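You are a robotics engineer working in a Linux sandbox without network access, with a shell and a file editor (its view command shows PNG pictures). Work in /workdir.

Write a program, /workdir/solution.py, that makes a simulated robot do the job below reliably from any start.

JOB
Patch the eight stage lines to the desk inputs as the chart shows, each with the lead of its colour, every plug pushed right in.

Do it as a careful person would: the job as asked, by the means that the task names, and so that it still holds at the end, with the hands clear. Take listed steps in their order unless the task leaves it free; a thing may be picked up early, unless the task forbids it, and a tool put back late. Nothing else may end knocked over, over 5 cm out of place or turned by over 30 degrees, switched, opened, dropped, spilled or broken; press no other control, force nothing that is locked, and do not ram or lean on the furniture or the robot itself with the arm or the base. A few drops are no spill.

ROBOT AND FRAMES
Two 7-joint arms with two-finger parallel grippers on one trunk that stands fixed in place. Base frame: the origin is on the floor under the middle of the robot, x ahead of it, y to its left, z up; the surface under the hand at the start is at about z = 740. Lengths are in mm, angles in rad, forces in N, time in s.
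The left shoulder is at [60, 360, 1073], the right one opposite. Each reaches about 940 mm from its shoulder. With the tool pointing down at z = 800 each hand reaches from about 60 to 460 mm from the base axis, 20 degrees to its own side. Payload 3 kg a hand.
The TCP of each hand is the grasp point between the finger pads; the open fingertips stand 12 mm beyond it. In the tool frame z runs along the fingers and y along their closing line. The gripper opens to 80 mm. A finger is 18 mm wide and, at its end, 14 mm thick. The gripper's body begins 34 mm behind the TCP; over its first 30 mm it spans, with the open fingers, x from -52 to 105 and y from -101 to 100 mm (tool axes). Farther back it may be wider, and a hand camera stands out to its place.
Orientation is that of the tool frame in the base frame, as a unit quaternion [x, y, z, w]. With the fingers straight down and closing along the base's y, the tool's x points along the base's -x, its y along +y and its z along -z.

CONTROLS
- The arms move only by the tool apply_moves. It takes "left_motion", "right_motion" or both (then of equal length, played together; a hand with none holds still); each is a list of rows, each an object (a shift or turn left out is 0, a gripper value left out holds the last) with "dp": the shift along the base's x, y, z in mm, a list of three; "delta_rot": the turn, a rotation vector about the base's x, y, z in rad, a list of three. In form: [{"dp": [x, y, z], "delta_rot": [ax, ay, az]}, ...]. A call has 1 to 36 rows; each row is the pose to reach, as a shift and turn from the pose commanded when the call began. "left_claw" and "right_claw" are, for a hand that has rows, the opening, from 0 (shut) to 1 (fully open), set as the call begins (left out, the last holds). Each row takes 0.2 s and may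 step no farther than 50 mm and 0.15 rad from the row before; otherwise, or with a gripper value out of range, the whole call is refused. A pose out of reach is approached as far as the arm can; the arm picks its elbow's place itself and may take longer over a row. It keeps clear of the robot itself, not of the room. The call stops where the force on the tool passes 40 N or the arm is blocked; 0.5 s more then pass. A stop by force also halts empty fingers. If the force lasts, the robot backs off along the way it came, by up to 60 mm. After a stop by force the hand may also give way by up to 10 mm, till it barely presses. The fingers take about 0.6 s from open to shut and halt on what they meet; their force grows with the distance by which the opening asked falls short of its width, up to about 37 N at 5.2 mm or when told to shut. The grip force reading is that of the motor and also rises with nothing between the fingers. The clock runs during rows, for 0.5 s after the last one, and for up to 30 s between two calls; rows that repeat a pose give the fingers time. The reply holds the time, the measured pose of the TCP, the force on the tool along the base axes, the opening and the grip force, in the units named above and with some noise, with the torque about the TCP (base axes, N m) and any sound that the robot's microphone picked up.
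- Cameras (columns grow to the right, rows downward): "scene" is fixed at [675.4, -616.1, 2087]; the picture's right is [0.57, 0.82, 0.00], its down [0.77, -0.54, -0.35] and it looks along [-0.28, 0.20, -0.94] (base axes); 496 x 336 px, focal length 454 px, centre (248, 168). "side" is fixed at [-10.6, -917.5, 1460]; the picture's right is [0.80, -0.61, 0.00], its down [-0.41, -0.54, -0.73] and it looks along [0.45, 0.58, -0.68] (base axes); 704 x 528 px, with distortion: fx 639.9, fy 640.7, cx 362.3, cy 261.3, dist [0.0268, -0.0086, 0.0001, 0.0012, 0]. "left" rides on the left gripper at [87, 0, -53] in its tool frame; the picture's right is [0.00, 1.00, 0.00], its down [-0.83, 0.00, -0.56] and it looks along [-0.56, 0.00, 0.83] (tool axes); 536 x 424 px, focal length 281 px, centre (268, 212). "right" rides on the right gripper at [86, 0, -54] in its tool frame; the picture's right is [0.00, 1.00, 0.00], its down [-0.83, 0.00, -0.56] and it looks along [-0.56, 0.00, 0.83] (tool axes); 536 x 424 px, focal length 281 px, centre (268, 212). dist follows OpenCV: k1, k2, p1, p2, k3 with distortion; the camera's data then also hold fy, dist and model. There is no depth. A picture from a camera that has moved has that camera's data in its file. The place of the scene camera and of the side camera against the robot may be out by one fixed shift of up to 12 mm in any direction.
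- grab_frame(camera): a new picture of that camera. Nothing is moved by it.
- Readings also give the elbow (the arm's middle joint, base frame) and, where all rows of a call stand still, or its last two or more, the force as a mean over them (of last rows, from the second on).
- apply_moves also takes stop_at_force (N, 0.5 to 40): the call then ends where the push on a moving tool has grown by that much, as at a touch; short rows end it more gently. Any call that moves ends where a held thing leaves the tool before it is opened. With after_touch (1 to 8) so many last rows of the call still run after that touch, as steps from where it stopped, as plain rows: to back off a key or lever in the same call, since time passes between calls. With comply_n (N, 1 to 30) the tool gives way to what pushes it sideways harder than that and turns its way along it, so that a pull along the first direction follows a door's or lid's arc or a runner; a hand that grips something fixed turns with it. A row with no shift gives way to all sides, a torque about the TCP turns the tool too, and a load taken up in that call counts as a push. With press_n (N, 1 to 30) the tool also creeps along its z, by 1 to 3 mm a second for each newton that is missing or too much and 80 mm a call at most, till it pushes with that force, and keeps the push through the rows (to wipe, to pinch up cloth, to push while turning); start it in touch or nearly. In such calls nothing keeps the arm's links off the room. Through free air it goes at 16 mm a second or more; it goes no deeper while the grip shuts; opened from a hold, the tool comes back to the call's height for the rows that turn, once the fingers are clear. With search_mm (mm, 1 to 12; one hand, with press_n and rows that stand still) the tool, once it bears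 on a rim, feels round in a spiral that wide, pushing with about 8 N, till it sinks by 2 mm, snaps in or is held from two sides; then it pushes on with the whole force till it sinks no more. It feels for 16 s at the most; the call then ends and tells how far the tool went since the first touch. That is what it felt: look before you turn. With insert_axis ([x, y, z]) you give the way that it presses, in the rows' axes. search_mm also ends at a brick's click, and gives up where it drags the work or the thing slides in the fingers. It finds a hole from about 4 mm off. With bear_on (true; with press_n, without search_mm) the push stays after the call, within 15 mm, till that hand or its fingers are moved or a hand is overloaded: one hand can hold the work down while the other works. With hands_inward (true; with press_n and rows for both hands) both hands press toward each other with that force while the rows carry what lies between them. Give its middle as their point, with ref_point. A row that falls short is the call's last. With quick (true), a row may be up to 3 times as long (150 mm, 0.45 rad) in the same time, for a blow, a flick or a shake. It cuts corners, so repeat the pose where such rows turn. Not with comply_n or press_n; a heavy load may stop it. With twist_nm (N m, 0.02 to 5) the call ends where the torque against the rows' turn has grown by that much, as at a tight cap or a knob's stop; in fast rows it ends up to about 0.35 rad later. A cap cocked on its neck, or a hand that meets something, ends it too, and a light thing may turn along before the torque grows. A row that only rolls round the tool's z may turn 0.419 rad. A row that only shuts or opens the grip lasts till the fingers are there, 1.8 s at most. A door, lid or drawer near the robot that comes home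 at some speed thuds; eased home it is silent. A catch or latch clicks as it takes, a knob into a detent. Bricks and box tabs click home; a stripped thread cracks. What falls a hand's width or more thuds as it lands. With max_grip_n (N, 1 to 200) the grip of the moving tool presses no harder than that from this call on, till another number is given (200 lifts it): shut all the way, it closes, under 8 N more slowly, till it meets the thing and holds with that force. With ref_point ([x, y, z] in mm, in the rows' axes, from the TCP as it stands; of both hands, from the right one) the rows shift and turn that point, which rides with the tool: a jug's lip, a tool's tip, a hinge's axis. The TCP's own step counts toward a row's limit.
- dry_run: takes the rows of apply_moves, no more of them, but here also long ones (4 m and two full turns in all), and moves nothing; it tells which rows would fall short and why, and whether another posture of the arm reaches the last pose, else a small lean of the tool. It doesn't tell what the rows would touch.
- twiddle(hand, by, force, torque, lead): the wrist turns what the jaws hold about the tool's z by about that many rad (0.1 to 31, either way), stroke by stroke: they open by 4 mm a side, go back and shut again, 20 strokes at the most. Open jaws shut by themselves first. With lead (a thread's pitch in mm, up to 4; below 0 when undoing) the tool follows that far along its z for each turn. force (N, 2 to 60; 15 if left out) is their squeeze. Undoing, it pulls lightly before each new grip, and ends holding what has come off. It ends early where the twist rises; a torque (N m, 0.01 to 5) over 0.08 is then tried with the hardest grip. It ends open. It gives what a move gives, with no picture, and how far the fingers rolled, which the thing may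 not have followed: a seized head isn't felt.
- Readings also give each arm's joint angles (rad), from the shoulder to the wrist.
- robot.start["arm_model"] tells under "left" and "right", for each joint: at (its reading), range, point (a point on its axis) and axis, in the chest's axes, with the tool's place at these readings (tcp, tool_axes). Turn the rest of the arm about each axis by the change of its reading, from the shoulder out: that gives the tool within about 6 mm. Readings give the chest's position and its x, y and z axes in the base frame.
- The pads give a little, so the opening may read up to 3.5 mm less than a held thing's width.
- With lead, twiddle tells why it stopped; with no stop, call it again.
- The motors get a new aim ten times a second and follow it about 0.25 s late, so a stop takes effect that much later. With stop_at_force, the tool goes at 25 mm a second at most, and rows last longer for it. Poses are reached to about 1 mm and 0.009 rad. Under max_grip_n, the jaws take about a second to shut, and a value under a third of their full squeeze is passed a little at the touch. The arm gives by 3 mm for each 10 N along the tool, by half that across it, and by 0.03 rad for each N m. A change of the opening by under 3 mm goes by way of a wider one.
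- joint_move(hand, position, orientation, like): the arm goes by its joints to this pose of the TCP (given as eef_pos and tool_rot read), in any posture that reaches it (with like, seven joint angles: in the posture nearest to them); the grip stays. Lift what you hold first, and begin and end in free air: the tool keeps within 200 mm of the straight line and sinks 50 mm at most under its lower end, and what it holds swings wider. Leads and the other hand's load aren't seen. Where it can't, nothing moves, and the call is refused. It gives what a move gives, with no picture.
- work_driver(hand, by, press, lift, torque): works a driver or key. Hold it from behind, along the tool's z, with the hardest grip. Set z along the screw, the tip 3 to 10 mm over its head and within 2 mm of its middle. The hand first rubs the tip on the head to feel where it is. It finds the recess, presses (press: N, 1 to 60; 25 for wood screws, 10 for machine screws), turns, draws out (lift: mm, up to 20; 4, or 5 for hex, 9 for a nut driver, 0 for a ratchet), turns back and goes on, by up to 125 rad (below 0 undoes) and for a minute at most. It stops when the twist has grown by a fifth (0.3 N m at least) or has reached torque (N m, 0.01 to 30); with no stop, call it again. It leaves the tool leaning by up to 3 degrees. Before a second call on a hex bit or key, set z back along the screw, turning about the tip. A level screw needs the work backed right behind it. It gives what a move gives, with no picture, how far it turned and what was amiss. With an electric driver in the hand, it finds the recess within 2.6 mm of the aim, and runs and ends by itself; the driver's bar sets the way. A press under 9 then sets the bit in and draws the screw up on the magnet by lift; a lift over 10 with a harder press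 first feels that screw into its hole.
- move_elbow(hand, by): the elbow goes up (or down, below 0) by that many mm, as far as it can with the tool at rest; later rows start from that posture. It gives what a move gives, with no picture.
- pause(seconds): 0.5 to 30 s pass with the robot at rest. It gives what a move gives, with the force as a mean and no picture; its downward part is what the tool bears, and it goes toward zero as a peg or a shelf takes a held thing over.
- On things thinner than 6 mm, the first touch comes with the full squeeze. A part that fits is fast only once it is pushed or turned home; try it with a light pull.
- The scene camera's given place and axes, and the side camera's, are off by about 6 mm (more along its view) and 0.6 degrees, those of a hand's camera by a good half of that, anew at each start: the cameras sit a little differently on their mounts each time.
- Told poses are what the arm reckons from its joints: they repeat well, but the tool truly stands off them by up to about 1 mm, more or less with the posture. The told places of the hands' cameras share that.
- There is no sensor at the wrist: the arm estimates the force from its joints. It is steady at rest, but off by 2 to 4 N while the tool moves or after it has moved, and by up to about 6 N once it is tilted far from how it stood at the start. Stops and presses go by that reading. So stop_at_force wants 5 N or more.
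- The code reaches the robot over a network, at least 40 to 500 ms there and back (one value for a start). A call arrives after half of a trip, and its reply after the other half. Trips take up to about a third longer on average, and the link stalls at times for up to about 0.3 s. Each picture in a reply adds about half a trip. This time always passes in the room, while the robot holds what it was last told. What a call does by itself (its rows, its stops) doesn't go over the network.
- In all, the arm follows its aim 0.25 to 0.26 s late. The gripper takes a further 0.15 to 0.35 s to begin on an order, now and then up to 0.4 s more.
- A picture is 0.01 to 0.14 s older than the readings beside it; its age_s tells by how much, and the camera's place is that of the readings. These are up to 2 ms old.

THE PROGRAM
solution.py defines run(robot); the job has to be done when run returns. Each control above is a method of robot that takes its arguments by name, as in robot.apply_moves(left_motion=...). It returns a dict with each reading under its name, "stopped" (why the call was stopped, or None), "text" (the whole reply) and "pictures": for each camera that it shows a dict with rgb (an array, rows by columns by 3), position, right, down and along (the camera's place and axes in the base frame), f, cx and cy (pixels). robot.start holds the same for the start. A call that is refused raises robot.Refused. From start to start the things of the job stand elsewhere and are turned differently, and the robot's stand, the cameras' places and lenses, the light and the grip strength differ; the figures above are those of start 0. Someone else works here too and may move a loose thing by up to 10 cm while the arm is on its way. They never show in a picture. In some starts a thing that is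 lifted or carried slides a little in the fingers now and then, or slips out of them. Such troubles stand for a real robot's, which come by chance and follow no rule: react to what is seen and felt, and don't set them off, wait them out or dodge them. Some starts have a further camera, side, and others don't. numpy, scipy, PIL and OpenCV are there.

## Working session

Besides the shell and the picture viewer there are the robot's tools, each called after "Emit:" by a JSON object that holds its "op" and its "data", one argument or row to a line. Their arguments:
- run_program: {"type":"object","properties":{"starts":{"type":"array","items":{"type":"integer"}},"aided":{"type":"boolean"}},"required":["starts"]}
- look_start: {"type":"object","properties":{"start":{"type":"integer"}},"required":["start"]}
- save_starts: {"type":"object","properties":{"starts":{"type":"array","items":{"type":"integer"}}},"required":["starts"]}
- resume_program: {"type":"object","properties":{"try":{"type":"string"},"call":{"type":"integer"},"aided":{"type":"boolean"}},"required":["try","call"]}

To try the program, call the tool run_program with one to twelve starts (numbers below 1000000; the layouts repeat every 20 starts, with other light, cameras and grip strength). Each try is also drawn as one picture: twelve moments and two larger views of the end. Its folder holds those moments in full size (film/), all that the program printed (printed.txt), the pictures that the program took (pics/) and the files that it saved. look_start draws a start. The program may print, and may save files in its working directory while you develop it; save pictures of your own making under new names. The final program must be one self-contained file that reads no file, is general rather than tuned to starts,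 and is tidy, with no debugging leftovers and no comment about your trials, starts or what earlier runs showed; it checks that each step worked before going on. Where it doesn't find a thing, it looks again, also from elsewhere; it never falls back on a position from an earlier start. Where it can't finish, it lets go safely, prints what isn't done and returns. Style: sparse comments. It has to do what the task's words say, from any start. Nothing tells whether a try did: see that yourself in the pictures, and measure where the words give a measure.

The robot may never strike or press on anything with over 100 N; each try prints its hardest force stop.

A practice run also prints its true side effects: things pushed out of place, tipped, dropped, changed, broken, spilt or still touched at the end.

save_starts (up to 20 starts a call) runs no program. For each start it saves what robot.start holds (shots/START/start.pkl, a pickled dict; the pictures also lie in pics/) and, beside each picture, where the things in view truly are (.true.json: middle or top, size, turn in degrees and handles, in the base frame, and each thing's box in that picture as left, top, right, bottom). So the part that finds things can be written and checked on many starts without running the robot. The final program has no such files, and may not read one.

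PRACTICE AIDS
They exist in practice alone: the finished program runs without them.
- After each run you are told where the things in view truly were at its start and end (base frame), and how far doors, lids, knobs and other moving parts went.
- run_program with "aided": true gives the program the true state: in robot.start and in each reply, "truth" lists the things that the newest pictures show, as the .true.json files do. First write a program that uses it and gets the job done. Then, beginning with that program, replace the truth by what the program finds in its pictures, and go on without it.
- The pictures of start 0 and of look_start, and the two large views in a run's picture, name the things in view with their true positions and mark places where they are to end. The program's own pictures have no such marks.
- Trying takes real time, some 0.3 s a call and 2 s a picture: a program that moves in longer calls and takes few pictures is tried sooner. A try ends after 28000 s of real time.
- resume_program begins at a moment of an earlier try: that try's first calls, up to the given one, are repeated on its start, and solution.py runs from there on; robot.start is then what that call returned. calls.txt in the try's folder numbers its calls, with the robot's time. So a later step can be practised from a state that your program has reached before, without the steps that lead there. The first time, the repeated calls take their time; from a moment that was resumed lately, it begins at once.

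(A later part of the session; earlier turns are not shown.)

```bash
cd /workdir && cat src/b_see.py
```

```text
def name_colours(rgb):
    """Names for eight colours that are the palette in some order, and the worst misfit."""
    seen, known = opponent(rgb), opponent(list(PALETTE.values()))
    seen, known = seen - seen.mean(0), known - known.mean(0)
    seen[:, 1:] *= known[:, 1:].std() / max(seen[:, 1:].std(), 1e-3)
    cost = np.linalg.norm(seen[:, None] - known, axis=-1)
    rows, columns = linear_sum_assignment(cost ** 2)
    return [list(PALETTE)[k] for k in columns], cost[rows, columns].max()


def read_chart(view):
    """Read the chart's diagram; returns {colour: (stage jack, desk jack)} or None."""
    light = view.feat[..., 0]
    paper = cv2.GaussianBlur(cv2.dilate(light, np.ones((61, 61))), (0, 0), 15)
    up, right = view.axes[2, :2], -view.axes[1, :2]
    dots = np.float32([[0.1 + 0.1146 * k, v] for v in (0.309, 0.691) for k in range(8)])
    for depth in (0.75, 0.95, 0.55, 1.15):
        dark = cv2.morphologyEx((light < paper - depth).astype(np.uint8), cv2.MORPH_OPEN, np.ones((3, 3)))
        for outline in cv2.findContours(dark, cv2.RETR_LIST, cv2.CHAIN_APPROX_NONE)[0]:
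            hull = cv2.convexHull(outline)
            quad = cv2.approxPolyDP(hull, 0.02 * cv2.arcLength(hull, True), True)[:, 0].astype(np.float32)
            if len(quad) != 4 or cv2.contourArea(quad) < 5000:
                continue
            order = [np.argmax(quad @ (unit(right) * a + unit(up) * b)) for a, b in ((-1, 1), (1, 1), (1, -1), (-1, -1))]
            if len(set(order)) < 4:
                continue
            warp = cv2.getPerspectiveTransform(np.float32([[0, 0], [1, 0], [1, 1], [0, 1]]), quad[order])
            spots = np.clip(cv2.perspectiveTransform(dots[None], warp)[0], 0, np.array(light.shape[::-1]) - 1)
            rgb = np.array([cv2.getRectSubPix(view.rgb, (3, 3), tuple(map(float, s))).mean((0, 1)) for s in spots])
            (stage, misfit_a), (desk, misfit_b) = name_colours(rgb[:8]), name_colours(rgb[8:])
            if max(misfit_a, misfit_b) < 0.4:
                return {c: (stage.index(c), 8 + desk.index(c)) for c in PALETTE}
    return None


class Plug:
    """A plug's tip, and its axis from the tip toward the cable."""

    def __init__(self, tip, axis, score=0.0, colour=None):
        self.tip, self.axis, self.score, self.colour = np.array(tip, float), unit(axis), score, colour

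    def at(self, s):
        return self.tip + np.multiply.outer(s, self.axis)

    @property
    def middle(self):
        return self.at(50.0)


def plug_edges():
    """A plug's edges as (weight, sign, points); a point is (s, radius, angle, step in s, step in radius).

    The angle runs round the plug from the side that faces the camera. With a sign, the step must lead to brighter;
    an edge with a weight below 0 must not be there.
    """
    edges = []
    for side in (-90, 90):
        for first, last, r0, r1, weight, sign in (
                (36, 43, 7, 7, 1, 0), (44, 51, 7, 7, 1, 0), (53, 60, 7, 7, 1, 0), (31, 34, 7, 7, .5, 0),
                (4, 14, SHAFT_R, SHAFT_R, .8, 0), (16, 27, SHAFT_R, SHAFT_R, .8, 0), (66, 71, 4.2, 3.4, 1, 1),
                (-6, -2, SHAFT_R - 0.5, SHAFT_R - 0.5, -.6, 0)):
            edges.append((weight, sign, [(s, r, side, 0, 1) for s, r in np.linspace((first, r0), (last, r1), 4)]))
        edges.append((.4, 0, [(SHAFT_END, r, side, -1, 0) for r in (5, 5.5, 6, 6.5)]))
        edges.append((.7, 0, [(COLLAR_END, 7, side * a, 1, 0) for a in (.1, .25, .4, .55)]))
    edges.append((2, 1, [(BARREL_END, 4.6, a, -1, 0) for a in (-40, -15, 15, 40)]))
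    edges.append((.7, 1, [(BOOT_END, 3.0, a, 1, 0) for a in (-15, -5, 5, 15)]))
    edges.append((.7, 0, [(0.3, r, 90, -1, 0) for r in (-1.2, -.4, .4, 1.2)]))
    weight, sign, points = zip(*edges)
    return np.array(weight) / np.maximum(weight, 0).sum(), np.array(sign), np.array(points, float)


EDGE_WEIGHT, EDGE_SIGN, EDGE_POINTS = plug_edges()
BOOT_EDGES = EDGE_POINTS[:, 0, 0] == 66
HELD_WEIGHT = EDGE_WEIGHT * np.select([EDGE_POINTS[:, 0, 0] == s for s in (-6, 0.3, SHAFT_END, COLLAR_END)], [0, 0, 0, 2], 1)
SEATED_WEIGHT = EDGE_WEIGHT * np.select([EDGE_POINTS[:, 0, 0] <= SHAFT_END, EDGE_POINTS[:, 0, 0] == COLLAR_END], [0, 3], 1)
BARREL_POINTS = np.array([(s, 7, a) for s in (39, 45, 51, 57) for a in (-35, 0, 35)], float)


def on_plug(view, tips, axes, s, r, angle):
    """Points on the surface of each of several plugs, as the view's camera faces them."""
    side = unit(np.cross(axes, tips + 40 * axes - view.pos))
    face = np.cross(axes, side)
    a = np.radians(angle)
    local = np.stack([s, r * np.cos(a), r * np.sin(a)], -1)
    out = tips[:, None] + local.reshape(-1, 3) @ np.stack([axes, face, side], 1)
    return out.reshape((len(tips),) + local.shape)


def colour_misfit(feat, colour):
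    """How far colours (as from opponent) are from a lead's colour in hue and strength; 1 is the limit."""
    want = opponent(PALETTE[colour])[1:]
    size = np.linalg.norm(want)
    if size < 0.2:
        return np.linalg.norm(feat[..., 1:], axis=-1) / 0.3
    along, across = feat[..., 1:] @ want / size, feat[..., 1:] @ [-want[1], want[0]] / size
    hue = np.arctan2(across, along) / (0.3 if want[1] > 0.5 else 0.5)
    return np.hypot(hue, np.maximum(0.8 - along / size, 0) / 0.45)


def plug_scores(view, tips, axes, gap, colour=None, weight=EDGE_WEIGHT):
    """How well plugs at these poses fit the picture's edges, sampled `gap` to either side."""
    s, r, angle, ds, dr = np.moveaxis(EDGE_POINTS, -1, 0)
    inner, outer = (view.sample(on_plug(view, tips, axes, s + g * ds, r + g * dr, angle)) for g in (-gap, gap))
    step = (outer - inner).mean(2)
    size = np.linalg.norm(step * [1, 1.3, 1.3], axis=-1)
    size = np.where(EDGE_SIGN > 0, np.maximum(step[..., 0], 0) * 0.6, size)
    score = (size / (size + 0.2)) @ weight
    barrel = view.sample(on_plug(view, tips, axes, *BARREL_POINTS.T))
    score -= 0.25 * np.minimum(barrel.std(1) @ [0.6, 1, 1], 1)
    boot = inner[..., 0][:, BOOT_EDGES].mean((1, 2))
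    score -= 0.5 * np.clip(0.3 - (barrel[..., 0].mean(1) - boot), 0, 0.5)
    if colour:
        score -= 0.15 * np.clip(colour_misfit(barrel, colour) - 0.6, 0, 1.5).mean(1)
    return score


def refine_plug(views, plug, spread, floors, colour=None, rounds=7):
    """Climb to the best pose near a guess that rests on one of the floors; spread is (level, height, heading, slope)."""
    rng = np.random.default_rng(0)
    mean = np.r_[plug.at(45.0), np.arctan2(plug.axis[1], plug.axis[0]), np.arcsin(np.clip(plug.axis[2], -1, 1))]
    root = np.diag([spread[0], *spread]).astype(float)
    scale = np.linalg.norm(views[-1].pos - mean[:3]) / views[-1].f
    for k in range(rounds + 1):
        x = mean + rng.standard_normal((160, 5)) @ root.T if k < rounds else mean[None]
        axes = np.stack([np.cos(x[:, 3]) * np.cos(x[:, 4]), np.sin(x[:, 3]) * np.cos(x[:, 4]), np.sin(x[:, 4])], -1)
        tips = x[:, :3] - 45 * axes
        gap = max(2.0 - 0.3 * k, 1.4 * scale, 0.9)
        score = np.mean([plug_scores(v, tips, axes, gap, colour) for v in views], 0)
        lowest = tips[:, 2] + (np.outer(axes[:, 2], [2, SHAFT_END, BARREL_END]) - [SHAFT_R, BARREL_R, BARREL_R]).min(1)
        score -= np.minimum(0.02 * np.maximum(min(floors) - lowest - 0.7, 0), 0.2)
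        score -= np.minimum(0.004 * np.abs(np.subtract.outer(lowest, floors)).min(1), 0.03)
        score -= 0.03 * np.abs(x[:, 4])
        if k == rounds:
            return Plug(tips[0], axes[0], float(score[0]), colour)
        best = x[np.argsort(score)[-16:]]
        offsets = best - mean
        root = np.linalg.cholesky(0.6 * offsets.T @ offsets / len(best) + 0.12 * root @ root.T + 1e-10 * np.eye(5))
        mean = best.mean(0)


def peaks(image, floor, count, size):
    top = (image >= cv2.dilate(image, np.ones((size, size)))) & (image > floor)
    index = np.argwhere(top)
    return index[np.argsort(-image[top])[:count]]


def plug_seeds(view, centre, half, colour):
    """Spots of a level that look like a boot or a barrel, each with its distance from the plug's tip."""
    grid = plane_grid(centre, half, 1.5)
    feat = view.sample(grid)
    seen = view.inside(grid, 4)
    light = np.ascontiguousarray(feat[..., 0])

    def blur(image, mm):
        return cv2.GaussianBlur(image, (0, 0), mm / 1.5)

    boots = blur(cv2.morphologyEx(light, cv2.MORPH_BLACKHAT, cv2.getStructuringElement(cv2.MORPH_ELLIPSE, (9, 9))), 2.5)
    seeds = [(grid[i, j], 68.0) for i, j in peaks(boots * seen, 0.15, 60, 7)]
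    if colour:
        match = blur(np.exp(-colour_misfit(feat, colour) ** 2).astype(np.float32), 4)
        if colour in ('white', 'grey'):
            match *= np.clip(blur(light, 4) - blur(light, 14), 0, 0.5) * 2
        seeds += [(grid[i, j], 49.5) for i, j in peaks((match - 0.5 * blur(match, 14)) * seen, 0.1, 14, 7)]
    return seeds


def find_plugs(views, centre, half, colour=None, slopes=(0.05,), lifts=(0.0,), count=6):
    """Plugs whose tips rest on the level of `centre`, or by one of the lifts above it; best first."""
    centre, view = np.asarray(centre, float), views[-1]
    heading, lift = (a.ravel() for a in np.meshgrid(np.radians(np.arange(0, 360, 7.5)), lifts))
    seeds = plug_seeds(view, centre + [0, 0, BARREL_R], half, colour)
    guesses = []
    for slope in slopes:
        axes = np.stack([np.cos(heading) * np.cos(slope), np.sin(heading) * np.cos(slope), 0 * heading + np.sin(slope)], -1)
        rough = []
        for point, s in seeds:
            height = centre[2] + lift + max(BARREL_R + (s - SHAFT_END) * np.sin(slope), SHAFT_R + s * np.sin(slope))
            ray = point - view.pos
            tips = view.pos + np.outer((height - view.pos[2]) / ray[2], ray) - s * axes
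            score = np.mean([plug_scores(v, tips, axes, 2.2, colour) for v in views], 0)
            k = np.argmax(score)
            rough.append(Plug(tips[k], axes[k], score[k]))
        guesses += sorted(rough, key=lambda p: -p.score)[:count]
    spread = (1.8, 0.5, 0.07, 0.03) if len(views) == 1 else (1.8, 2.0, 0.07, 0.08)
    floors = centre[2] + np.minimum(lifts, 0)
    kept = []
    for plug in sorted((refine_plug(views, p, spread, floors, colour) for p in guesses), key=lambda p: -p.score):
        if all(np.linalg.norm(np.cross(plug.middle - other.middle, unit(other.middle - view.pos))) > 12 for other in kept):
            kept.append(plug)
    return kept


def barrel_colour(view, plug):
    """The barrel's colour (as from opponent) and how much brighter it is than its surroundings."""
    tips, axes = plug.tip[None], plug.axis[None]
    s, r, angle = BARREL_POINTS.T
    barrel = np.median(view.sample(on_plug(view, tips, axes, s, r, angle))[0], 0)
    around = view.sample(on_plug(view, tips, axes, s, r + 7 + angle / 20, np.where(np.arange(len(s)) % 2, 90, -90)))[0]
    return barrel, barrel[0] - np.percentile(around[:, 0], 70)


def held_plug(views, colour, reach=None):
    """The upright plug between the pads, from views in the tool's frame; reach is the tip's z where it was felt."""
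    rng = np.random.default_rng(0)
    usual = np.array([1.4, 0.0, reach or GRIP_AT + 4.0, -0.04])
    scatter = np.array([4.0, 1.5, 0.4, 0.06] if reach else [1.0, 1.5, 5.0, 0.045])
    s, angle = np.broadcast_arrays(np.add.outer(SHAFT_RINGS, [-1.3, 0, 1.3])[..., None], [-30.0, -10, 10, 30])
    mean, root = usual, np.diag(np.maximum(scatter, [1.8, 0, 0, 0.06]))
    for k in range(12):
        x = mean + rng.standard_normal((500, 4)) @ root.T
        axes = np.stack([np.sin(x[:, 3]), 0 * x[:, 3], -np.cos(x[:, 3])], -1)
        tips = x[:, :3] * [1, 1, 0] + [0, 0, PAD_DEPTH] - (x[:, 2:3] - PAD_DEPTH) * axes
        score = -0.015 * (((x - usual) / scatter) ** 2).sum(1)
        for view in views:
            light = view.sample(on_plug(view, tips, axes, s, SHAFT_R, angle))[..., 0].mean(-1)
            rings = np.maximum(np.minimum(light[..., 0], light[..., 2]) - light[..., 1], 0)
            edges = plug_scores(view, tips, axes, max(1.6 - 0.2 * k, 0.5), colour, HELD_WEIGHT)
            score += (edges + 0.1 * (rings / (rings + 0.1)).sum(1)) / len(views)
        best = np.argsort(score)[-40:]
        offsets = x[best] - mean
        root = np.linalg.cholesky(0.6 * offsets.T @ offsets / len(best) + 0.15 * root @ root.T)
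        mean = x[best].mean(0)
    return Plug(tips[best].mean(0), axes[best].mean(0), float(score[best].mean()), colour)


def standing_out(views, jack, colour):
    """How much evidence the views hold of a plug of this colour in the jack, and how far it stands out."""
    lifts = np.arange(-4, 24, 0.5)
    tips, axes = jack + np.outer(lifts - SHAFT_END, UP), np.tile(UP, (len(lifts), 1))
    total = np.zeros(len(lifts))
    for view in views:
        if view.inside(jack + np.outer([0, 55], UP), 12).all() and unit(view.pos - jack - 25 * UP)[2] < 0.87:
            score = plug_scores(view, tips, axes, 1.0, colour, SEATED_WEIGHT)
            total += score * (score.max() > 0.28)
    return total.max(), lifts[np.argmax(total)]
```

```bash
cd /workdir && cat src/c_hand.py
```

```text
class Hand:
    """One arm, with the pose that it was last told to take."""

    def __init__(self, robot, side):
        self.robot, self.side = robot, side
        self.reply = robot.start
        self.sounds = ''
        self.pos, self.rot = self.measured()
        camera = robot.start['pictures'].get(side) or self.picture()
        self.camera = {name: np.array(camera[name]) @ self.rot for name in ('right', 'down', 'along')}
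        self.camera['position'] = (camera['position'] - self.pos) @ self.rot

    def read(self, name):
        return self.reply[f'{self.side}_{name}']

    def measured(self):
        return np.array(self.read('eef_pos'), float), Rotation.from_quat(self.read('tool_rot')).as_matrix()

    def steps(self, poses, step):
        out, (pos, rot) = [], (self.pos, self.rot)
        for goal, goal_rot in poses:
            shift, swing = np.asarray(goal, float) - pos, turn_between(rot, goal_rot)
            count = int(np.ceil(max(np.linalg.norm(shift) / step, np.linalg.norm(swing) / 0.145, 1e-6)))
            out += [(pos + shift * k / count, turn(swing * k / count) @ rot) for k in range(1, count + 1)]
            pos, rot = out[-1]
        return out

    def rows(self, poses):
        rows = [{'dp': (p - self.pos).tolist(), 'delta_rot': turn_between(self.rot, r).tolist()} for p, r in poses]
        return {f'{self.side}_motion': rows}

    def can_reach(self, *poses):
        return 'fall short' not in self.robot.dry_run(**self.rows(poses))['text']

    def go(self, *poses, step=48.0, hold=0, opening=None, **options):
        """Move through the poses; False if the hand was stopped or stayed far from the last one."""
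        todo = self.steps(poses or [(self.pos, self.rot)], step)
        todo += todo[-1:] * hold
        if opening is not None:
            options[f'{self.side}_claw'] = opening / 80
        for first in range(0, len(todo), 36):
            part = todo[first:first + 36]
            self.reply = self.robot.apply_moves(**self.rows(part), **options)
            self.sounds += self.reply['text'].partition('heard')[2]
            self.pos, self.rot = part[-1]
            pos, rot = self.measured()
            off, loaded = np.linalg.norm(pos - self.pos), np.linalg.norm(self.read('force')) > 5
            failed = self.reply['stopped'] or off > 12 or np.linalg.norm(turn_between(rot, self.rot)) > 0.15
            if failed or 'press_n' in options or 'out of reach' in self.reply['text'] or (off > 3 and not loaded):
                self.pos, self.rot = pos, rot
            if failed:
                return False
        return True

    def heard(self, sound):
        """Whether there was such a sound since this was last asked."""
        there = sound in self.sounds
        self.sounds = self.sounds.replace(sound, '')
        return there

    def shift(self, by, **options):
        return self.go((self.pos + by, self.rot), **options)

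    def swing_to(self, pos, rot, like):
        try:
            self.reply = self.robot.joint_move(hand=self.side, position=list(map(float, pos)), like=like,
                                               orientation=Rotation.from_matrix(rot).as_quat().tolist())
        except self.robot.Refused:
            return
        self.pos, self.rot = self.measured()

    def picture(self):
        return self.robot.grab_frame(camera=self.side)['pictures'][self.side]


def block_points(x, y, z):
    axes = [np.linspace(a, b, int(np.ceil(abs(b - a) / 11)) + 1) for a, b in (x, y, z)]
    return np.stack(np.meshgrid(*axes), -1).reshape(-1, 3)


HAND_POINTS = np.vstack([block_points((-32, 32), (-101, 101), (-34, -58)),
                         block_points((-52, -32), (-17, 17), (-34, -70)),
                         block_points((68, 105), (-18, 18), (-36, -70))])
SHOULDER = np.array([60.0, -360.0, 1073.0])


def finger_points(opening):
    inner = opening / 2
    one = np.vstack([block_points((-9, 9), (inner, inner + 14), (-9, 12)),
                     block_points((-10, 10), (inner + 10, inner + 26), (-22, -34))])
    return np.vstack([one, one * [1, -1, 1]])


FINGER_POINTS = {opening: finger_points(opening) for opening in (21, 26, 42, 46)}


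def wrist_room(pos, rot):
    """Distance from the shoulder to the wrist; the elbow folds no further than to about 215."""
    arm = pos - 210 * rot[:, 2] - SHOULDER
    along = arm @ rot[:, 2]
    return np.hypot(along, np.sqrt(max(arm @ arm - along ** 2, 0)) - 88)


def eased(pos, rot):
    """The pose, with the wrist leaned away from the shoulder where the arm would be folded up."""
    axis = np.cross(UP, unit((pos - SHOULDER) * [1, 1, 0]))
    for lean in np.radians(np.arange(0, 31, 2.0)):
        leaned = turn(axis * lean) @ rot
        if wrist_room(pos, leaned) > 226:
            break
    return pos, leaned
```

```bash
cd /workdir && cat src/d_job.py; cat src/z_debug.py
```

```text
LANE_X = -125.0
CARRY_Z, CLEAR_Z, CROSS_Z = 360.0, 170.0, 145.0
LIGHT_GRIP, FULL_GRIP = 12, 200
NEAR_YAW, FAR_YAW, BACK_YAW = -70, 70, 35
TRAIL_X, WALL_AHEAD, LAY_YAW = -120.0, 40, -60
WORST_GRIP = 9.0
LOOSE = 4.0
SEATED_Z = GRIP_AT + 4 - SHAFT_END
SWEEP_R, SWEEP_FROM = 18.0, (90, 270, 0, 180, 45, 225)
LEADS = 8

Grip = namedtuple('Grip', 'cost pos rot yaw tilt roll skew back opening')


class Trouble(Exception):
    """A step did not work."""


class OutOfReach(Trouble):
    """A loose plug cannot be taken from where it is."""


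def toward_camera(yaw):
    return -np.array([np.cos(np.radians(yaw)), np.sin(np.radians(yaw)), 0.0])


class Job:
    """Places are in the box's frame; a station is (place, yaw, tilt)."""

    def __init__(self, robot):
        self.robot = robot
        self.hand = Hand(robot, 'right')
        self.mount = np.zeros(6)
        self.box = self.desk = self.chart = self.lettering = None
        self.last_seen = {colour: [] for colour in PALETTE}
        self.seated = {}
        self.blocked = set()
        self.missed = []
        self.carrying = False

    def note(self, *what):
        pass

    # Moving

    def here(self):
        return self.box.local(self.hand.pos)

    def station(self):
        x, y, z = self.hand.rot[:, 0] @ self.box.axes
        return self.here(), (np.degrees(np.arctan2(-y, -x)) + 135) % 360 - 135, np.degrees(np.arcsin(z))

    def pose(self, place, yaw, tilt=0.0):
        return eased(self.box.world(place), self.box.tool(yaw, tilt))

    def route(self, *stations):
        """Poses from here through the stations, turning the wrist by way of the yaws between."""
        poses, last = [], np.r_[self.station()]
        for station in stations:
            goal = np.r_[tuple(station)]
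            count = int(np.ceil(max(np.linalg.norm((goal - last)[:3]) / 140, abs(goal[3] - last[3]) / 24, 1)))
            poses += [self.pose(p[:3], p[3], p[4]) for p in np.linspace(last, goal, count + 1)[1:]]
            last = goal
        return poses

    def move(self, *poses, **options):
        if not self.hand.go(*poses, **options):
            raise Trouble('the arm did not get there')

    def creep(self, *stations, limit=8):
        """Go slowly; False where something holds the hand back."""
        return self.hand.go(*self.route(*stations), stop_at_force=limit)

    def fly(self, goal, yaw, tilt=0.0, **options):
        """Take the empty hand to a station by way of a level above the leads."""
        if self.here()[2] < CLEAR_Z - 15:
            self.rise()
        over = np.r_[goal[:2], max(goal[2], CLEAR_Z)]
        self.move(*self.route((over, yaw, tilt)), **options)
        if goal[2] < over[2] and not self.creep((goal, yaw, tilt), limit=14):
            raise Trouble('the hand met something on its way down')

    def rise(self):
        """Lift the hand; where a lead has caught on it, sink, step aside and turn to shed it. True if none had."""
        (x, y, _), yaw, _ = self.station()
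        for ahead, swing, limit in ((0, 0, 5), (0, 45, 6), (0, 95, 6), (0, -45, 6), (45, 0, 6), (-35, 0, 6), (10, 0, 25)):
            if ahead or swing:
                self.note('snag', self.look(), [], self.here())
                aside = [x, y, max(self.here()[2] - 25, 62)] + ahead * toward_camera(yaw)
                self.creep((aside, np.clip(yaw + swing, -95, 190), np.clip(ahead / 3, -10, 15)), limit=7)
            place, now, tilt = self.station()
            if self.creep((np.r_[place[:2], max(place[2], CLEAR_Z)], now, tilt), limit=limit):
                return not (ahead or swing)
        return False

    def unwind(self):
        """Bring the elbow back over the shoulder if the arm has wound itself round."""
        if abs(self.hand.read('joint angles')[2]) > 1.2:
            self.fly([-70, np.clip(self.here()[1], -100, 100), 280], 0)
            bearing = float(np.arctan2(*(self.hand.pos - SHOULDER)[1::-1]))
            self.hand.swing_to(self.hand.pos, self.hand.rot, [bearing / 2, -0.4, bearing / 2, 2.5, 0.0, 1.0, bearing])

    # Seeing

    def look(self):
        return View(self.hand.picture(), self.mount)

    def survey(self):
        """Find the box and the leads, calibrate the hand camera and read the chart."""
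        Hand(self.robot, 'left').go(([330, 560, 1130], tool(0)))
        for y in (-280, -140, -420, -280):
            self.hand.go(([410, y, 1100], tool(0)))
            view = self.look()
            score, self.box = find_box(view, [500, y])
            if score > 0.5 and self.measure(view):
                break
        else:
            raise Trouble('the patch box is not in sight')
        for place, tilt in (([0, 0, 205], -22), ([-30, 40, 230], -18), ([20, -40, 190], -28), ([-40, 0, 260], -10)):
            self.fly(place, 0, tilt)
            self.chart = read_chart(self.look())
            if self.chart:
                return
        raise Trouble('the chart cannot be read')

    def measure(self, first_view):
        views = [first_view]
        for station in (([20, 0, 110], 0, 15), ([0, 60, 110], -60, 0), ([10, 230, 170], 0, 20),
                        ([0, 90, 95], 90, 0), ([0, -70, 95], 90, 0), ([10, -230, 170], 0, 20)):
            self.move(*self.route(station), opening=80)
            views.append(self.look())
        mount, box, error = calibrate(views, self.box)
        self.note('survey', error, mount, box.origin)
        if error > 0.8:
            return False
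        self.mount, self.box, self.desk = mount, box, box
        self.lettering = panel_lettering(views, box)
        for colour in PALETTE:
            found = [p for view, y in ((views[3], 240), (views[6], -240))
                     for p in self.plugs_in([view], colour, [-20, y, BOARD], 220)]
            self.last_seen[colour] = sorted(found, key=lambda p: -p.score)[:2]
        return True

    def box_in(self, view):
        """The box as this view shows it; if it has been shifted, that is its place from now on."""
        shown = panel_print(view, self.box)[1].mean()
        if shown < 0.45:
            return self.box
        like, box = match_panel(view, self.box, self.lettering, 7, np.arange(-2.5, 2.6, 0.5))
        if like < 0.2 and shown > 0.75:
            like, box = match_panel(view, self.box, self.lettering, 130, np.arange(-40, 41, 2))
        self.note('    box', round(shown, 2), round(like, 2), self.box.local(box.origin), round(box.yaw - self.box.yaw, 2))
        if like < 0.3:
            return self.box
        if np.linalg.norm(box.world(JACKS) - self.box.world(JACKS), axis=1).max() > 4:
            self.box = box
            self.note('BOX MOVED', self.desk.local(box.origin), box.yaw - self.desk.yaw)
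        return box

    def clearance(self, points, others=()):
        """Least distance from points to the box, the plugs in it, the chart and some loose plugs."""
        x, y, z = self.desk.local(points).T
        gap = np.maximum((CHART_FOOT - x) * np.cos(CHART_LEAN) + (z - BOARD) * np.sin(CHART_LEAN), np.abs(y) - CHART_END)
        x, y, z = self.box.local(points).T
        gap = np.minimum(gap, np.max([np.abs(x) - BOX_SIDE, np.abs(y) - BOX_END, z + 1], 0))
        for jack in self.seated:
            beside = np.hypot(x - JACKS[jack, 0], y - JACKS[jack, 1]) - BARREL_R
            gap = np.minimum(gap, np.maximum(beside, z - (BOOT_END - SHAFT_END)))
        for plug in others:
            s = np.clip((points - plug.tip) @ plug.axis, 0, BOOT_END)
            radius = np.where((s > SHAFT_END - 4) & (s < BARREL_END + 4), BARREL_R, SHAFT_R)
            gap = np.minimum(gap, np.linalg.norm(points - plug.at(s), axis=1) - radius)
        return gap.min()

    def plugs_in(self, views, colour, around, half, **options):
        """Loose plugs of a colour that the views show, best first."""
        good = []
        for plug in find_plugs(views, self.box.world(around), half, colour, **options):
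            feat, brighter = barrel_colour(views[-1], plug)
            shade = {'white': brighter > 0.3, 'grey': brighter < 0.42}.get(colour, True)
            in_sight = self.clearance(np.linspace(plug.middle, views[-1].pos, 80)) > 1
            if plug.score > 0.42 and colour_misfit(feat, colour) < 1 and shade and in_sight:
                good.append(plug)
        return good

    def misses(self, plug):
        return sum(np.linalg.norm(plug.middle - spot) < 12 for spot in self.missed)

    def find_lead(self, colour):
        """The plug of a loose lead that is the easier to take."""
        spots = [(LANE_X, 150), (LANE_X, -100), (0, 250), (0, -250), (40, 0), (LANE_X, 330), (LANE_X, -300)]
        if self.last_seen[colour]:
            spots.insert(0, self.box.local(np.mean([p.middle for p in self.last_seen[colour]], 0))[:2])
        for x, y in spots:
            self.fly([np.clip(x + 40, -90, 40), y, CLEAR_Z], 0, 25, opening=80)
            view = self.look()
            self.box_in(view)
            found = (self.plugs_in([view], colour, [x, y, BOARD], 240)
                     or self.plugs_in([view], colour, [x, y, BOARD], 240, slopes=(0.25, 0.5))
                     or [p for p in self.plugs_in([view], colour, [0, 0, 0], BOX_END) if self.over_box(self.box.local(p.middle))])
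            found = [p for p in found if self.misses(p) < 2][:2]
            self.note('lead', view, found)
            if found:
                self.last_seen[colour] = found
                return min(found, key=lambda p: self.grips(p)[0].cost + 6 * self.misses(p) - 8 * p.score
                           + abs(self.box.local(p.middle)[0]) / 100)
        raise Trouble('the lead is not in sight')

    def find_partner(self, colour, anchor):
        """The loose plug of a lead whose other plug is in the anchor jack."""
        def merit(plug):
            place = self.box.local(plug.middle)
            within = 30 < np.linalg.norm((place - JACKS[anchor])[:2]) < 280 and place[0] > BOARD_EDGE - 38
            return within * (plug.score - 0.25 * (place[0] > -BOX_SIDE) - 0.1 * self.misses(plug))

        y = JACKS[anchor, 1]
        for place, yaw in (([-90, y + 110, CLEAR_Z], 0), ([-90, y - 60, CLEAR_Z], 0), ([-110, y + 120, CLEAR_Z], 90),
                           ([60, y, CLEAR_Z + 30], 0)):
            self.fly(place, yaw, 25, opening=80)
            view = self.look()
            self.box_in(view)
            for level in (BOARD, 0):
                found = self.plugs_in([view], colour, [place[0] - 35, y, level], 300, slopes=(0.05, 0.4, 0.8), count=8)
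                found = [p for p in found if merit(p) > 0.3]
                self.note('partner', view, found)
                if found:
                    return max(found, key=merit)
        raise OutOfReach('the second plug is not in sight')

    def inspect(self, jacks, enough):
        """How far the plug in each of these jacks stands out of it; None where no view shows it."""
        views, lifts = [], {}
        for jack in jacks:
            for yaw in (0, -45, 45, 90, -85, 140, None):
                evidence, lift = standing_out(views, self.box.world(JACKS[jack]), self.seated[jack])
                if evidence > enough * (2 if lift > LOOSE else 1) or yaw is None:
                    break
                self.fly(JACKS[jack] + 85 * toward_camera(yaw) + CLEAR_Z * UP, yaw, 5, opening=80)
                views.append(self.look())
                self.box_in(views[-1])
                self.note('inspect', views[-1], [])
            lifts[jack] = lift if evidence else None
            self.note('    stands', JACK_NAMES[jack], round(evidence, 2), lift)
        return lifts

    # Handling

    @staticmethod
    def over_box(place, margin=0):
        return abs(place[0]) < BOX_SIDE + margin and abs(place[1]) < BOX_END + margin

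    def grips(self, plug, others=()):
        """Ways to grip a plug with the camera on the cable's side, best first."""
        axis = plug.axis @ self.box.axes
        heading = np.degrees(np.arctan2(-axis[1], -axis[0]))
        slope = np.degrees(np.arcsin(axis[2]))
        ground = 0.0 if self.over_box(self.box.local(plug.middle)) else BOARD
        grips = []
        for skew, droop, roll in product((0, -15, 15, -30, 30), (0, -6, 12, 26, 42), (0, -4, 4, -8, 8, -14, 14, -21, 21)):
            yaw, tilt = (heading + skew + 125) % 360 - 125, min(slope, 30) - droop
            rot = self.box.tool(yaw, tilt, roll)
            aim = plug.at(GRIP_AT) - rot[:, 2] * (PAD_DEPTH - 1.5)
            for opening in (42, 26, 21) if not skew else (46,):
                fingers = FINGER_POINTS[opening] @ rot.T
                x, _, z = self.desk.local(aim + fingers).T
                least = max(ground + 0.8 - (z + BOARD_THICKNESS * (x < BOARD_EDGE)).min(), 0)
                for back in (least, least + 1.2, least + 2.5):
                    pos = aim - rot[:, 2] * back
                    body = pos + HAND_POINTS @ rot.T
                    room = min(self.clearance(body), self.box.local(body)[:, 2].min() - BOARD - 8)
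                    cost = (3 * max(1.5 - room, 0) + 2 * max(3 - self.clearance(pos + fingers, others), 0)
                            + max(back - 1.5, 0) ** 2 * 0.35 + max(218 - wrist_room(pos - 20 * rot[:, 2], rot), 0) / 5
                            + abs(skew) / 14 + 0.6 * (skew > 0) + abs(droop) / 14 + abs(roll) / 10
                            + max(42 - opening, 0) / 25 + max(yaw - 170, -100 - yaw, 0) / 12)
                    grips.append(Grip(cost, pos, rot, yaw, tilt, roll, skew, back, opening))
                    if room > 1.5:
                        break
            if grips[0].cost < 0.1:
                break
        return sorted(grips, key=lambda g: g.cost)

    def pick(self, plug):
        """Grip a plug lightly, after a close look from its side and one along it."""
        colour, place = plug.colour, self.box.local(plug.middle)
        self.missed.append(plug.middle)
        grip = self.grips(plug)[0]
        above = self.box.local(grip.pos) + 115 * UP
        self.fly(above, grip.yaw - np.copysign(75, grip.yaw), -5, opening=42)
        side = self.look()
        self.note('side', side, [])
        if not self.creep((above, grip.yaw, np.clip(grip.tilt, 0, 15)), limit=10):
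            raise Trouble('the hand met something above the plug')
        view = self.look()
        around = np.r_[place[:2], 0 if self.over_box(place) else BOARD]
        lifts = (-BOARD_THICKNESS, 0, 10) if place[0] < BOARD_EDGE + 25 else (0, 10)
        for views in ([side, view], [view], [side]):
            near = self.plugs_in(views, colour, around, 60, slopes=(0, 0.14, 0.3, 0.55, 0.8),
                                 lifts=lifts if len(views) > 1 else (0,), count=4)
            near = [p for p in near if np.linalg.norm((p.middle - plug.middle)[:2]) < 22 and p.axis @ plug.axis > 0.5]
            if near:
                break
        self.note('pick', view, near)
        if not near:
            raise Trouble('the plug is not where it was seen')
        plug = near[0]
        others = [p for p in find_plugs([view], self.box.world(around), 70)
< truncated lines 309-412 >
...ld plug, coming down beside it and circling it."""
        def beside(angle, height=2.0):
            return mouth + SWEEP_R * self.box.axes @ -toward_camera(bearing + angle) + height * UP, rot

        self.hand.go(beside(0, 20), beside(0), *[beside(a) for a in range(180, 541, 45)], stop_at_force=7)
        self.hand.go((np.r_[self.hand.pos[:2], mouth[2] + 3], rot), (mouth + 3 * UP, rot), hold=1, stop_at_force=14)

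    def enter(self, colour, jack, yaw, held, bearing):
        """Set the held plug's tip into the jack; returns the pose that has the tip level with the rim."""
        reach = None
        for attempt in range(4):
            in_hand, view = self.look_at_held()
            plug = held_plug(held + [in_hand], colour, reach)
            self.note('held', in_hand, [plug], plug.tip, round(np.degrees(plug.axis[0]), 1))
            if plug.score < 0.2 or not 46 < plug.tip[2] < 78:
                raise Trouble('the plug does not stand right in the fingers')
            rot = self.box.tool(yaw)
            rot = turn(np.cross(rot @ plug.axis, UP)) @ rot
            mouth = self.box_in(view).world(JACKS[jack]) - rot @ plug.tip
            if bearing is None or attempt:
                self.hand.go((mouth + 7 * UP, rot), hold=1, stop_at_force=14)
            else:
                self.sweep(mouth, rot, bearing)
                self.note('swept', self.look(), [], bearing)
            self.hand.go((mouth - 12 * UP, rot), stop_at_force=10)
            depth = mouth[2] - self.hand.measured()[0][2]
            self.note('entered', round(depth, 1))
            if depth < 8.5 and attempt >= 2:
                self.hand.go(hold=2, press_n=18, search_mm=5, insert_axis=[0, 0, -1])
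                depth, mouth[:2] = mouth[2] - self.hand.pos[2] - max(depth, 0), self.hand.pos[:2]
            if depth >= 8.5:
                return mouth, rot
            reach, held = plug.tip[2] - depth if -4 < depth and attempt < 2 else None, []
            self.move((mouth + 16 * UP, rot))
        raise Trouble('the plug does not find its jack')

    def push_home(self, mouth, rot):
        """Push the plug in, with a new grip if it has slid; True if it snapped home."""
        for push in (37, 41, 45):
            stopped = not self.hand.go((mouth - push * UP, rot), step=4, hold=1, stop_at_force=30)
            snapped = self.hand.heard('snap')
            if snapped or stopped or self.hand.read('force')[2] > 23:
                break
        travel = mouth - self.hand.measured()[0]
        self.note('pushed', snapped, -travel @ rot, self.hand.read('force'))
        if snapped or travel[2] < 22:
            return snapped
        self.loosen()
        self.hand.go((np.r_[self.hand.pos[:2], self.box.origin[2] + SEATED_Z + 4], rot), stop_at_force=12)
        self.hand.go(opening=0, max_grip_n=FULL_GRIP, hold=2)
        self.hand.shift(-11 * UP, step=4, hold=1, stop_at_force=24)
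        return self.hand.heard('snap')

    def draw_out(self):
        """Twist the held plug out of its jack."""
        (place, yaw, _), sounds = self.station(), self.hand.sounds
        way = [(place + z * UP, yaw + swing, 0) for z, swing in ((8, -20), (18, 10), (30, -15), (52, 0))]
        self.hand.go(*self.route(*way), hold=3)
        self.hand.sounds = sounds
        self.check_hold()

    def seat(self, colour, jack, held):
        """Press the held plug home. A cable under its collar blocks it: then draw it out and sweep that away."""
        yaw = self.station()[1]
        self.hand.heard('snap')
        for bearing in (None, *SWEEP_FROM):
            mouth, rot = self.enter(colour, jack, yaw, held if bearing is None else [], bearing)
            snapped = self.push_home(mouth, rot)
            if snapped or (bearing == SWEEP_FROM[-1] and self.here()[2] < SEATED_Z + 6):
                self.seated[jack] = colour
                (self.blocked.discard if snapped else self.blocked.add)(jack)
                self.note('in', JACK_NAMES[jack], snapped)
                clean = self.release()
                self.unwind()
                return clean
            self.note('blocked', self.look(), [])
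            self.draw_out()
        raise Trouble('the plug does not go in')

    def loosen(self):
        self.hand.go((np.r_[self.hand.pos[:2], self.hand.measured()[0][2]], self.hand.rot), opening=20, hold=3)

    def release(self):
        """Let go of a seated plug, and lift the hand out from among the leads; True if none caught on it."""
        self.loosen()
        self.carrying = False
        pos, rot = self.hand.pos, self.hand.rot
        free = self.hand.go((pos + 28 * UP, rot), (pos + 45 * UP + 12 * rot[:, 0], rot), stop_at_force=8)
        return self.rise() and free

    def take_seated(self, jack, lift=0.0):
        """Grip the plug in a jack; False, with the hand clear again, if there is none."""
        self.fly(JACKS[jack] + 80 * UP, 90, opening=26)
        self.hand.go(self.pose(JACKS[jack] + (SEATED_Z + lift) * UP, 90), stop_at_force=20)
        self.hand.go(opening=0, max_grip_n=FULL_GRIP)
        if 11 < self.hand.read('gripper_width') < 23:
            return True
        self.release()
        return False

    def press_home(self, jack, lift):
        self.note('PRESS', JACK_NAMES[jack], lift)
        if self.take_seated(jack, lift):
            self.hand.shift(-(lift + 9) * UP, stop_at_force=24)
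            self.release()
        else:
            del self.seated[jack]

    def pull_out(self, jack):
        self.note('PULL', JACK_NAMES[jack])
        there = self.take_seated(jack, 4.0 * (jack in self.blocked))
        del self.seated[jack]
        if not there:
            raise Trouble('the jack is empty')
        self.carrying = True
        self.draw_out()

    def let_go(self):
        """Put down in the lane whatever is held, and lift the hand clear."""
        (x, y, z), yaw, _ = self.station()
        if self.carrying and self.hand.read('gripper_width') > 2 and z > 15:
            if self.over_box([x, y], 15) and not self.creep(([x, y, max(z, 120)], yaw, 0)):
                self.rise()
            (_, _, z), yaw, _ = self.station()
            spot = [LANE_X, np.clip(y + 50, -130, 250)]
            for station in ((spot + [z], yaw, 0), (spot + [20], np.clip(yaw, 0, 100), 0)):
                self.creep(station, limit=9)
        self.carrying = False
        self.hand.go(opening=26, hold=4)
        self.rise()

    # The job

    def secure(self, jacks, enough):
        """Look at these plugs, and press in again those that stand out; the jacks that stay in doubt."""
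        for attempt in range(3):
            lifts = self.inspect(jacks, enough)
            jacks = [jack for jack, lift in lifts.items() if (lift is None and not attempt) or (lift or 0) > LOOSE]
            if attempt < 2:
                for jack in jacks:
                    self.press_home(jack, lifts[jack] or 0.0)
                jacks = [jack for jack in jacks if jack in self.seated]
        return jacks

    def done(self, colour):
        return all(jack in self.seated for jack in self.chart[colour])

    def plug_one(self, colour, afresh):
        """Put the lead's next plug in; afresh, take out the one that is in and lay the lead out again."""
        far, near = self.chart[colour]
        anchor = next((jack for jack in (near, far) if jack in self.seated), None)
        tethered = anchor is not None and not afresh
        self.unwind()
        if tethered:
            self.pick(self.find_partner(colour, anchor))
            self.bring_round(self.wall_spot(colour))
        elif anchor is None:
            self.pick(self.find_lead(colour))
            self.lay_out(colour, TRAIL_X)
        else:
            self.pull_out(anchor)
            place, yaw, _ = self.station()
            if not self.creep((place + 90 * UP, yaw, 0), ([LANE_X, place[1], 260], yaw, 0)):
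                raise Trouble('the lead is caught')
            self.lay_out(colour, TRAIL_X - 25)
        if tethered or anchor is None:
            self.upright(self.wall_spot(colour))
        jack = far if tethered and anchor == near else near
        held = self.look_at_held()[0]
        self.carry(colour, jack, tethered)
        if not self.seat(colour, jack, [held]):
            self.secure([jack], 0.3)

    def reseat(self, jack):
        colour = self.seated[jack]
        self.pull_out(jack)
        self.seat(colour, jack, [])

    def attempt(self, step, *what):
        """Take a step, and clear up after it; returns the trouble that ended it and whether a plug was held then."""
        outcome = None, False
        try:
            step(*what)
        except (Trouble, self.robot.Refused) as trouble:
            self.note('TROUBLE', self.look(), [], trouble)
            outcome = trouble, self.carrying
            self.let_go()
        if self.hand.heard('pop'):
            self.secure(list(self.seated), 0.3)
        return outcome

    def patch(self, colour):
        stuck = 0
        for _ in range(8):
            if self.done(colour):
                return
            trouble, held = self.attempt(self.plug_one, colour, stuck >= 2)
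            stuck = 0 if trouble is None else stuck % 2 + (0 if held else 2 if isinstance(trouble, OutOfReach) else 1)

    def next_colour(self, todo):
        """From right to left, but first a lead that lies where that one is to be laid out."""
        colour = max(todo, key=lambda c: self.chart[c][1])
        return next((other for y, other in self.in_lane(colour) if other in todo and y < JACKS[self.chart[colour][1], 1] + 240), colour)

    def work(self):
        """Patch all leads; returns the jacks whose plugs may not be right in."""
        self.survey()
        doubtful = []
        for _ in range(3):
            todo = [colour for colour in PALETTE if not self.done(colour)]
            while todo and len(self.seated) < 2 * LEADS:
                colour = self.next_colour(todo)
                todo.remove(colour)
                self.note('=====', colour)
                self.missed.clear()
                self.patch(colour)
            for jack in sorted(self.blocked):
                if jack in self.seated:
                    self.attempt(self.reseat, jack)
            self.note('===== inspection')
            doubtful = self.secure(sorted(set(self.seated) - self.blocked), 0.7)
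            if len(self.seated) >= 2 * LEADS and not self.blocked:
                break
        self.note('end', self.look(), [])
        self.fly([-60, 0, 280], 0, opening=80)
        return sorted(self.blocked.union(doubtful))


def run(robot):
    job = Job(robot)
    try:
        for jack in job.work():
            print(f'Not done: the plug in jack {JACK_NAMES[jack]} may not be right in.')
    except (Trouble, robot.Refused) as trouble:
        print(f'Gave up: {trouble}.')
        if job.chart:
            job.let_go()
    left = [colour for colour in PALETTE if not (job.chart and job.done(colour))]
    print(f'Not done: the {", ".join(left)} lead.' if left else 'All eight leads are patched.')


# ---- development wrapper ----
import pickle as _pk, time as _tm
np.set_printoptions(precision=1, suppress=True, linewidth=220)
_log = open('log.txt', 'w', buffering=1)
_state = {'n': 0, 'call': 0, 't0': _tm.time(), 'job': None}


class _Robot:
    def __init__(self, robot):
        self._r, self.start, self.Refused = robot, robot.start, robot.Refused

    def __getattr__(self, name):
        def call(**kw):
            o = getattr(self._r, name)(**kw)
            _state['call'] += 1
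            if 'right_eef_pos' in o and name != 'grab_frame':
                extra = [l for l in o['text'].split('\n') if not l.startswith(('time', 'left_', 'right_', 'chest', 'right joints', 'left joints', 'stops so'))]
                job = _state['job']
                p = np.array(o['right_eef_pos'])
                p = job.box.local(p) if job and job.box else p
                rows = len(kw.get('right_motion', []))
                print(f"    #{_state['call']} {name} t={o['time']:.1f} real={_tm.time() - _state['t0']:.0f} rows={rows} p={p} F={o['right_force']} w={o['right_gripper_width']} q={np.round(o['right_joint angles'], 1).tolist()}", *extra, file=_log)
            elif name == 'dry_run':
                print(f"    #{_state['call']} dry {o['text']}", file=_log)
            if 'truth' in o:
                _state['truth'] = o['truth']
            return o
        return call


def _note(self, *what):
    _state['job'] = self
    what = list(what)
    if len(what) > 1 and isinstance(what[1], View):
        _state['n'] += 1
        view, plugs = what[1], what[2]
        name = f"n{_state['n']:03d}_{what[0].replace(' ', '_')}"
        pic = dict(rgb=view.rgb, f=view.f, cx=view.centre[0] + .5, cy=view.centre[1] + .5, position=view.told_pos,
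                   right=view.told_axes[:, 0], down=view.told_axes[:, 1], along=view.told_axes[:, 2])
        _pk.dump(dict(pictures={'right': pic}, mount=self.mount, box=(self.box.origin, self.box.yaw), pose=self.hand.measured(),
                      plugs=[(p.tip, p.axis, p.score, p.colour) for p in plugs], seated=dict(self.seated), truth=_state.get('truth'),
                      width=self.hand.read('gripper_width')), open(name + '.pkl', 'wb'))
        im = view.rgb.copy()
        pr = np.array([(0, 2), (2, 3.175), (30, 3.175), (30, 7), (35, 7), (61, 7), (64, 4.5), (72, 3.3)], float)
        s, r = np.r_[pr[:, 0], pr[::-1, 0]], np.r_[pr[:, 1], -pr[::-1, 1]]
        for p in plugs:
            uv = view.project(on_plug(view, p.tip[None], p.axis[None], s, r, 90 + 0 * s)[0])
            cv2.polylines(im, [np.rint(uv * 16).astype(np.int32)], True, (255, 0, 255), 1, cv2.LINE_AA, 4)
        cv2.imwrite(name + '.jpg', im[:, :, ::-1])
        what[0:3] = [name, [(p.colour, self.box.local(p.middle).round() if what[0] != 'held' else '', 'hd', round(np.degrees(np.arctan2(-p.axis[1], -p.axis[0]))), 'sl', round(np.degrees(np.arcsin(p.axis[2]))), round(p.score, 2)) for p in plugs]]
    elif what[0] in _SIDE_NOTES and 'side' in self.robot.start['pictures']:
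        _state['n'] += 1
        cv2.imwrite(f"n{_state['n']:03d}_side_{what[0].replace(' ', '_')}.jpg", self.robot.grab_frame(camera='side')['pictures']['side']['rgb'][:, :, ::-1])
    print(*what, file=_log)


Job.note = _note
_run = run


import os as _os
_START = int(_os.getcwd().split('start')[-1]) if 'start' in _os.getcwd() else -1


def run(robot):
    globals().update(_VARIANTS.get(_START, {}))
    _run(_Robot(robot))
    print('real', round(_tm.time() - _state['t0']))


def _restore(robot, path, yaw):
    job = Job(_Robot(robot))
    o = _pk.load(open('/workdir/runs/' + path, 'rb'))
    job.mount, job.box, job.seated, job.yaw = o['mount'], Box(*o['box']), o['seated'], yaw
    job.chart = {'red': (0, 9), 'orange': (1, 8), 'yellow': (5, 11), 'green': (2, 12), 'blue': (4, 14), 'purple': (3, 10), 'white': (6, 15), 'grey': (7, 13)}
    _state['job'] = job
    return job
```

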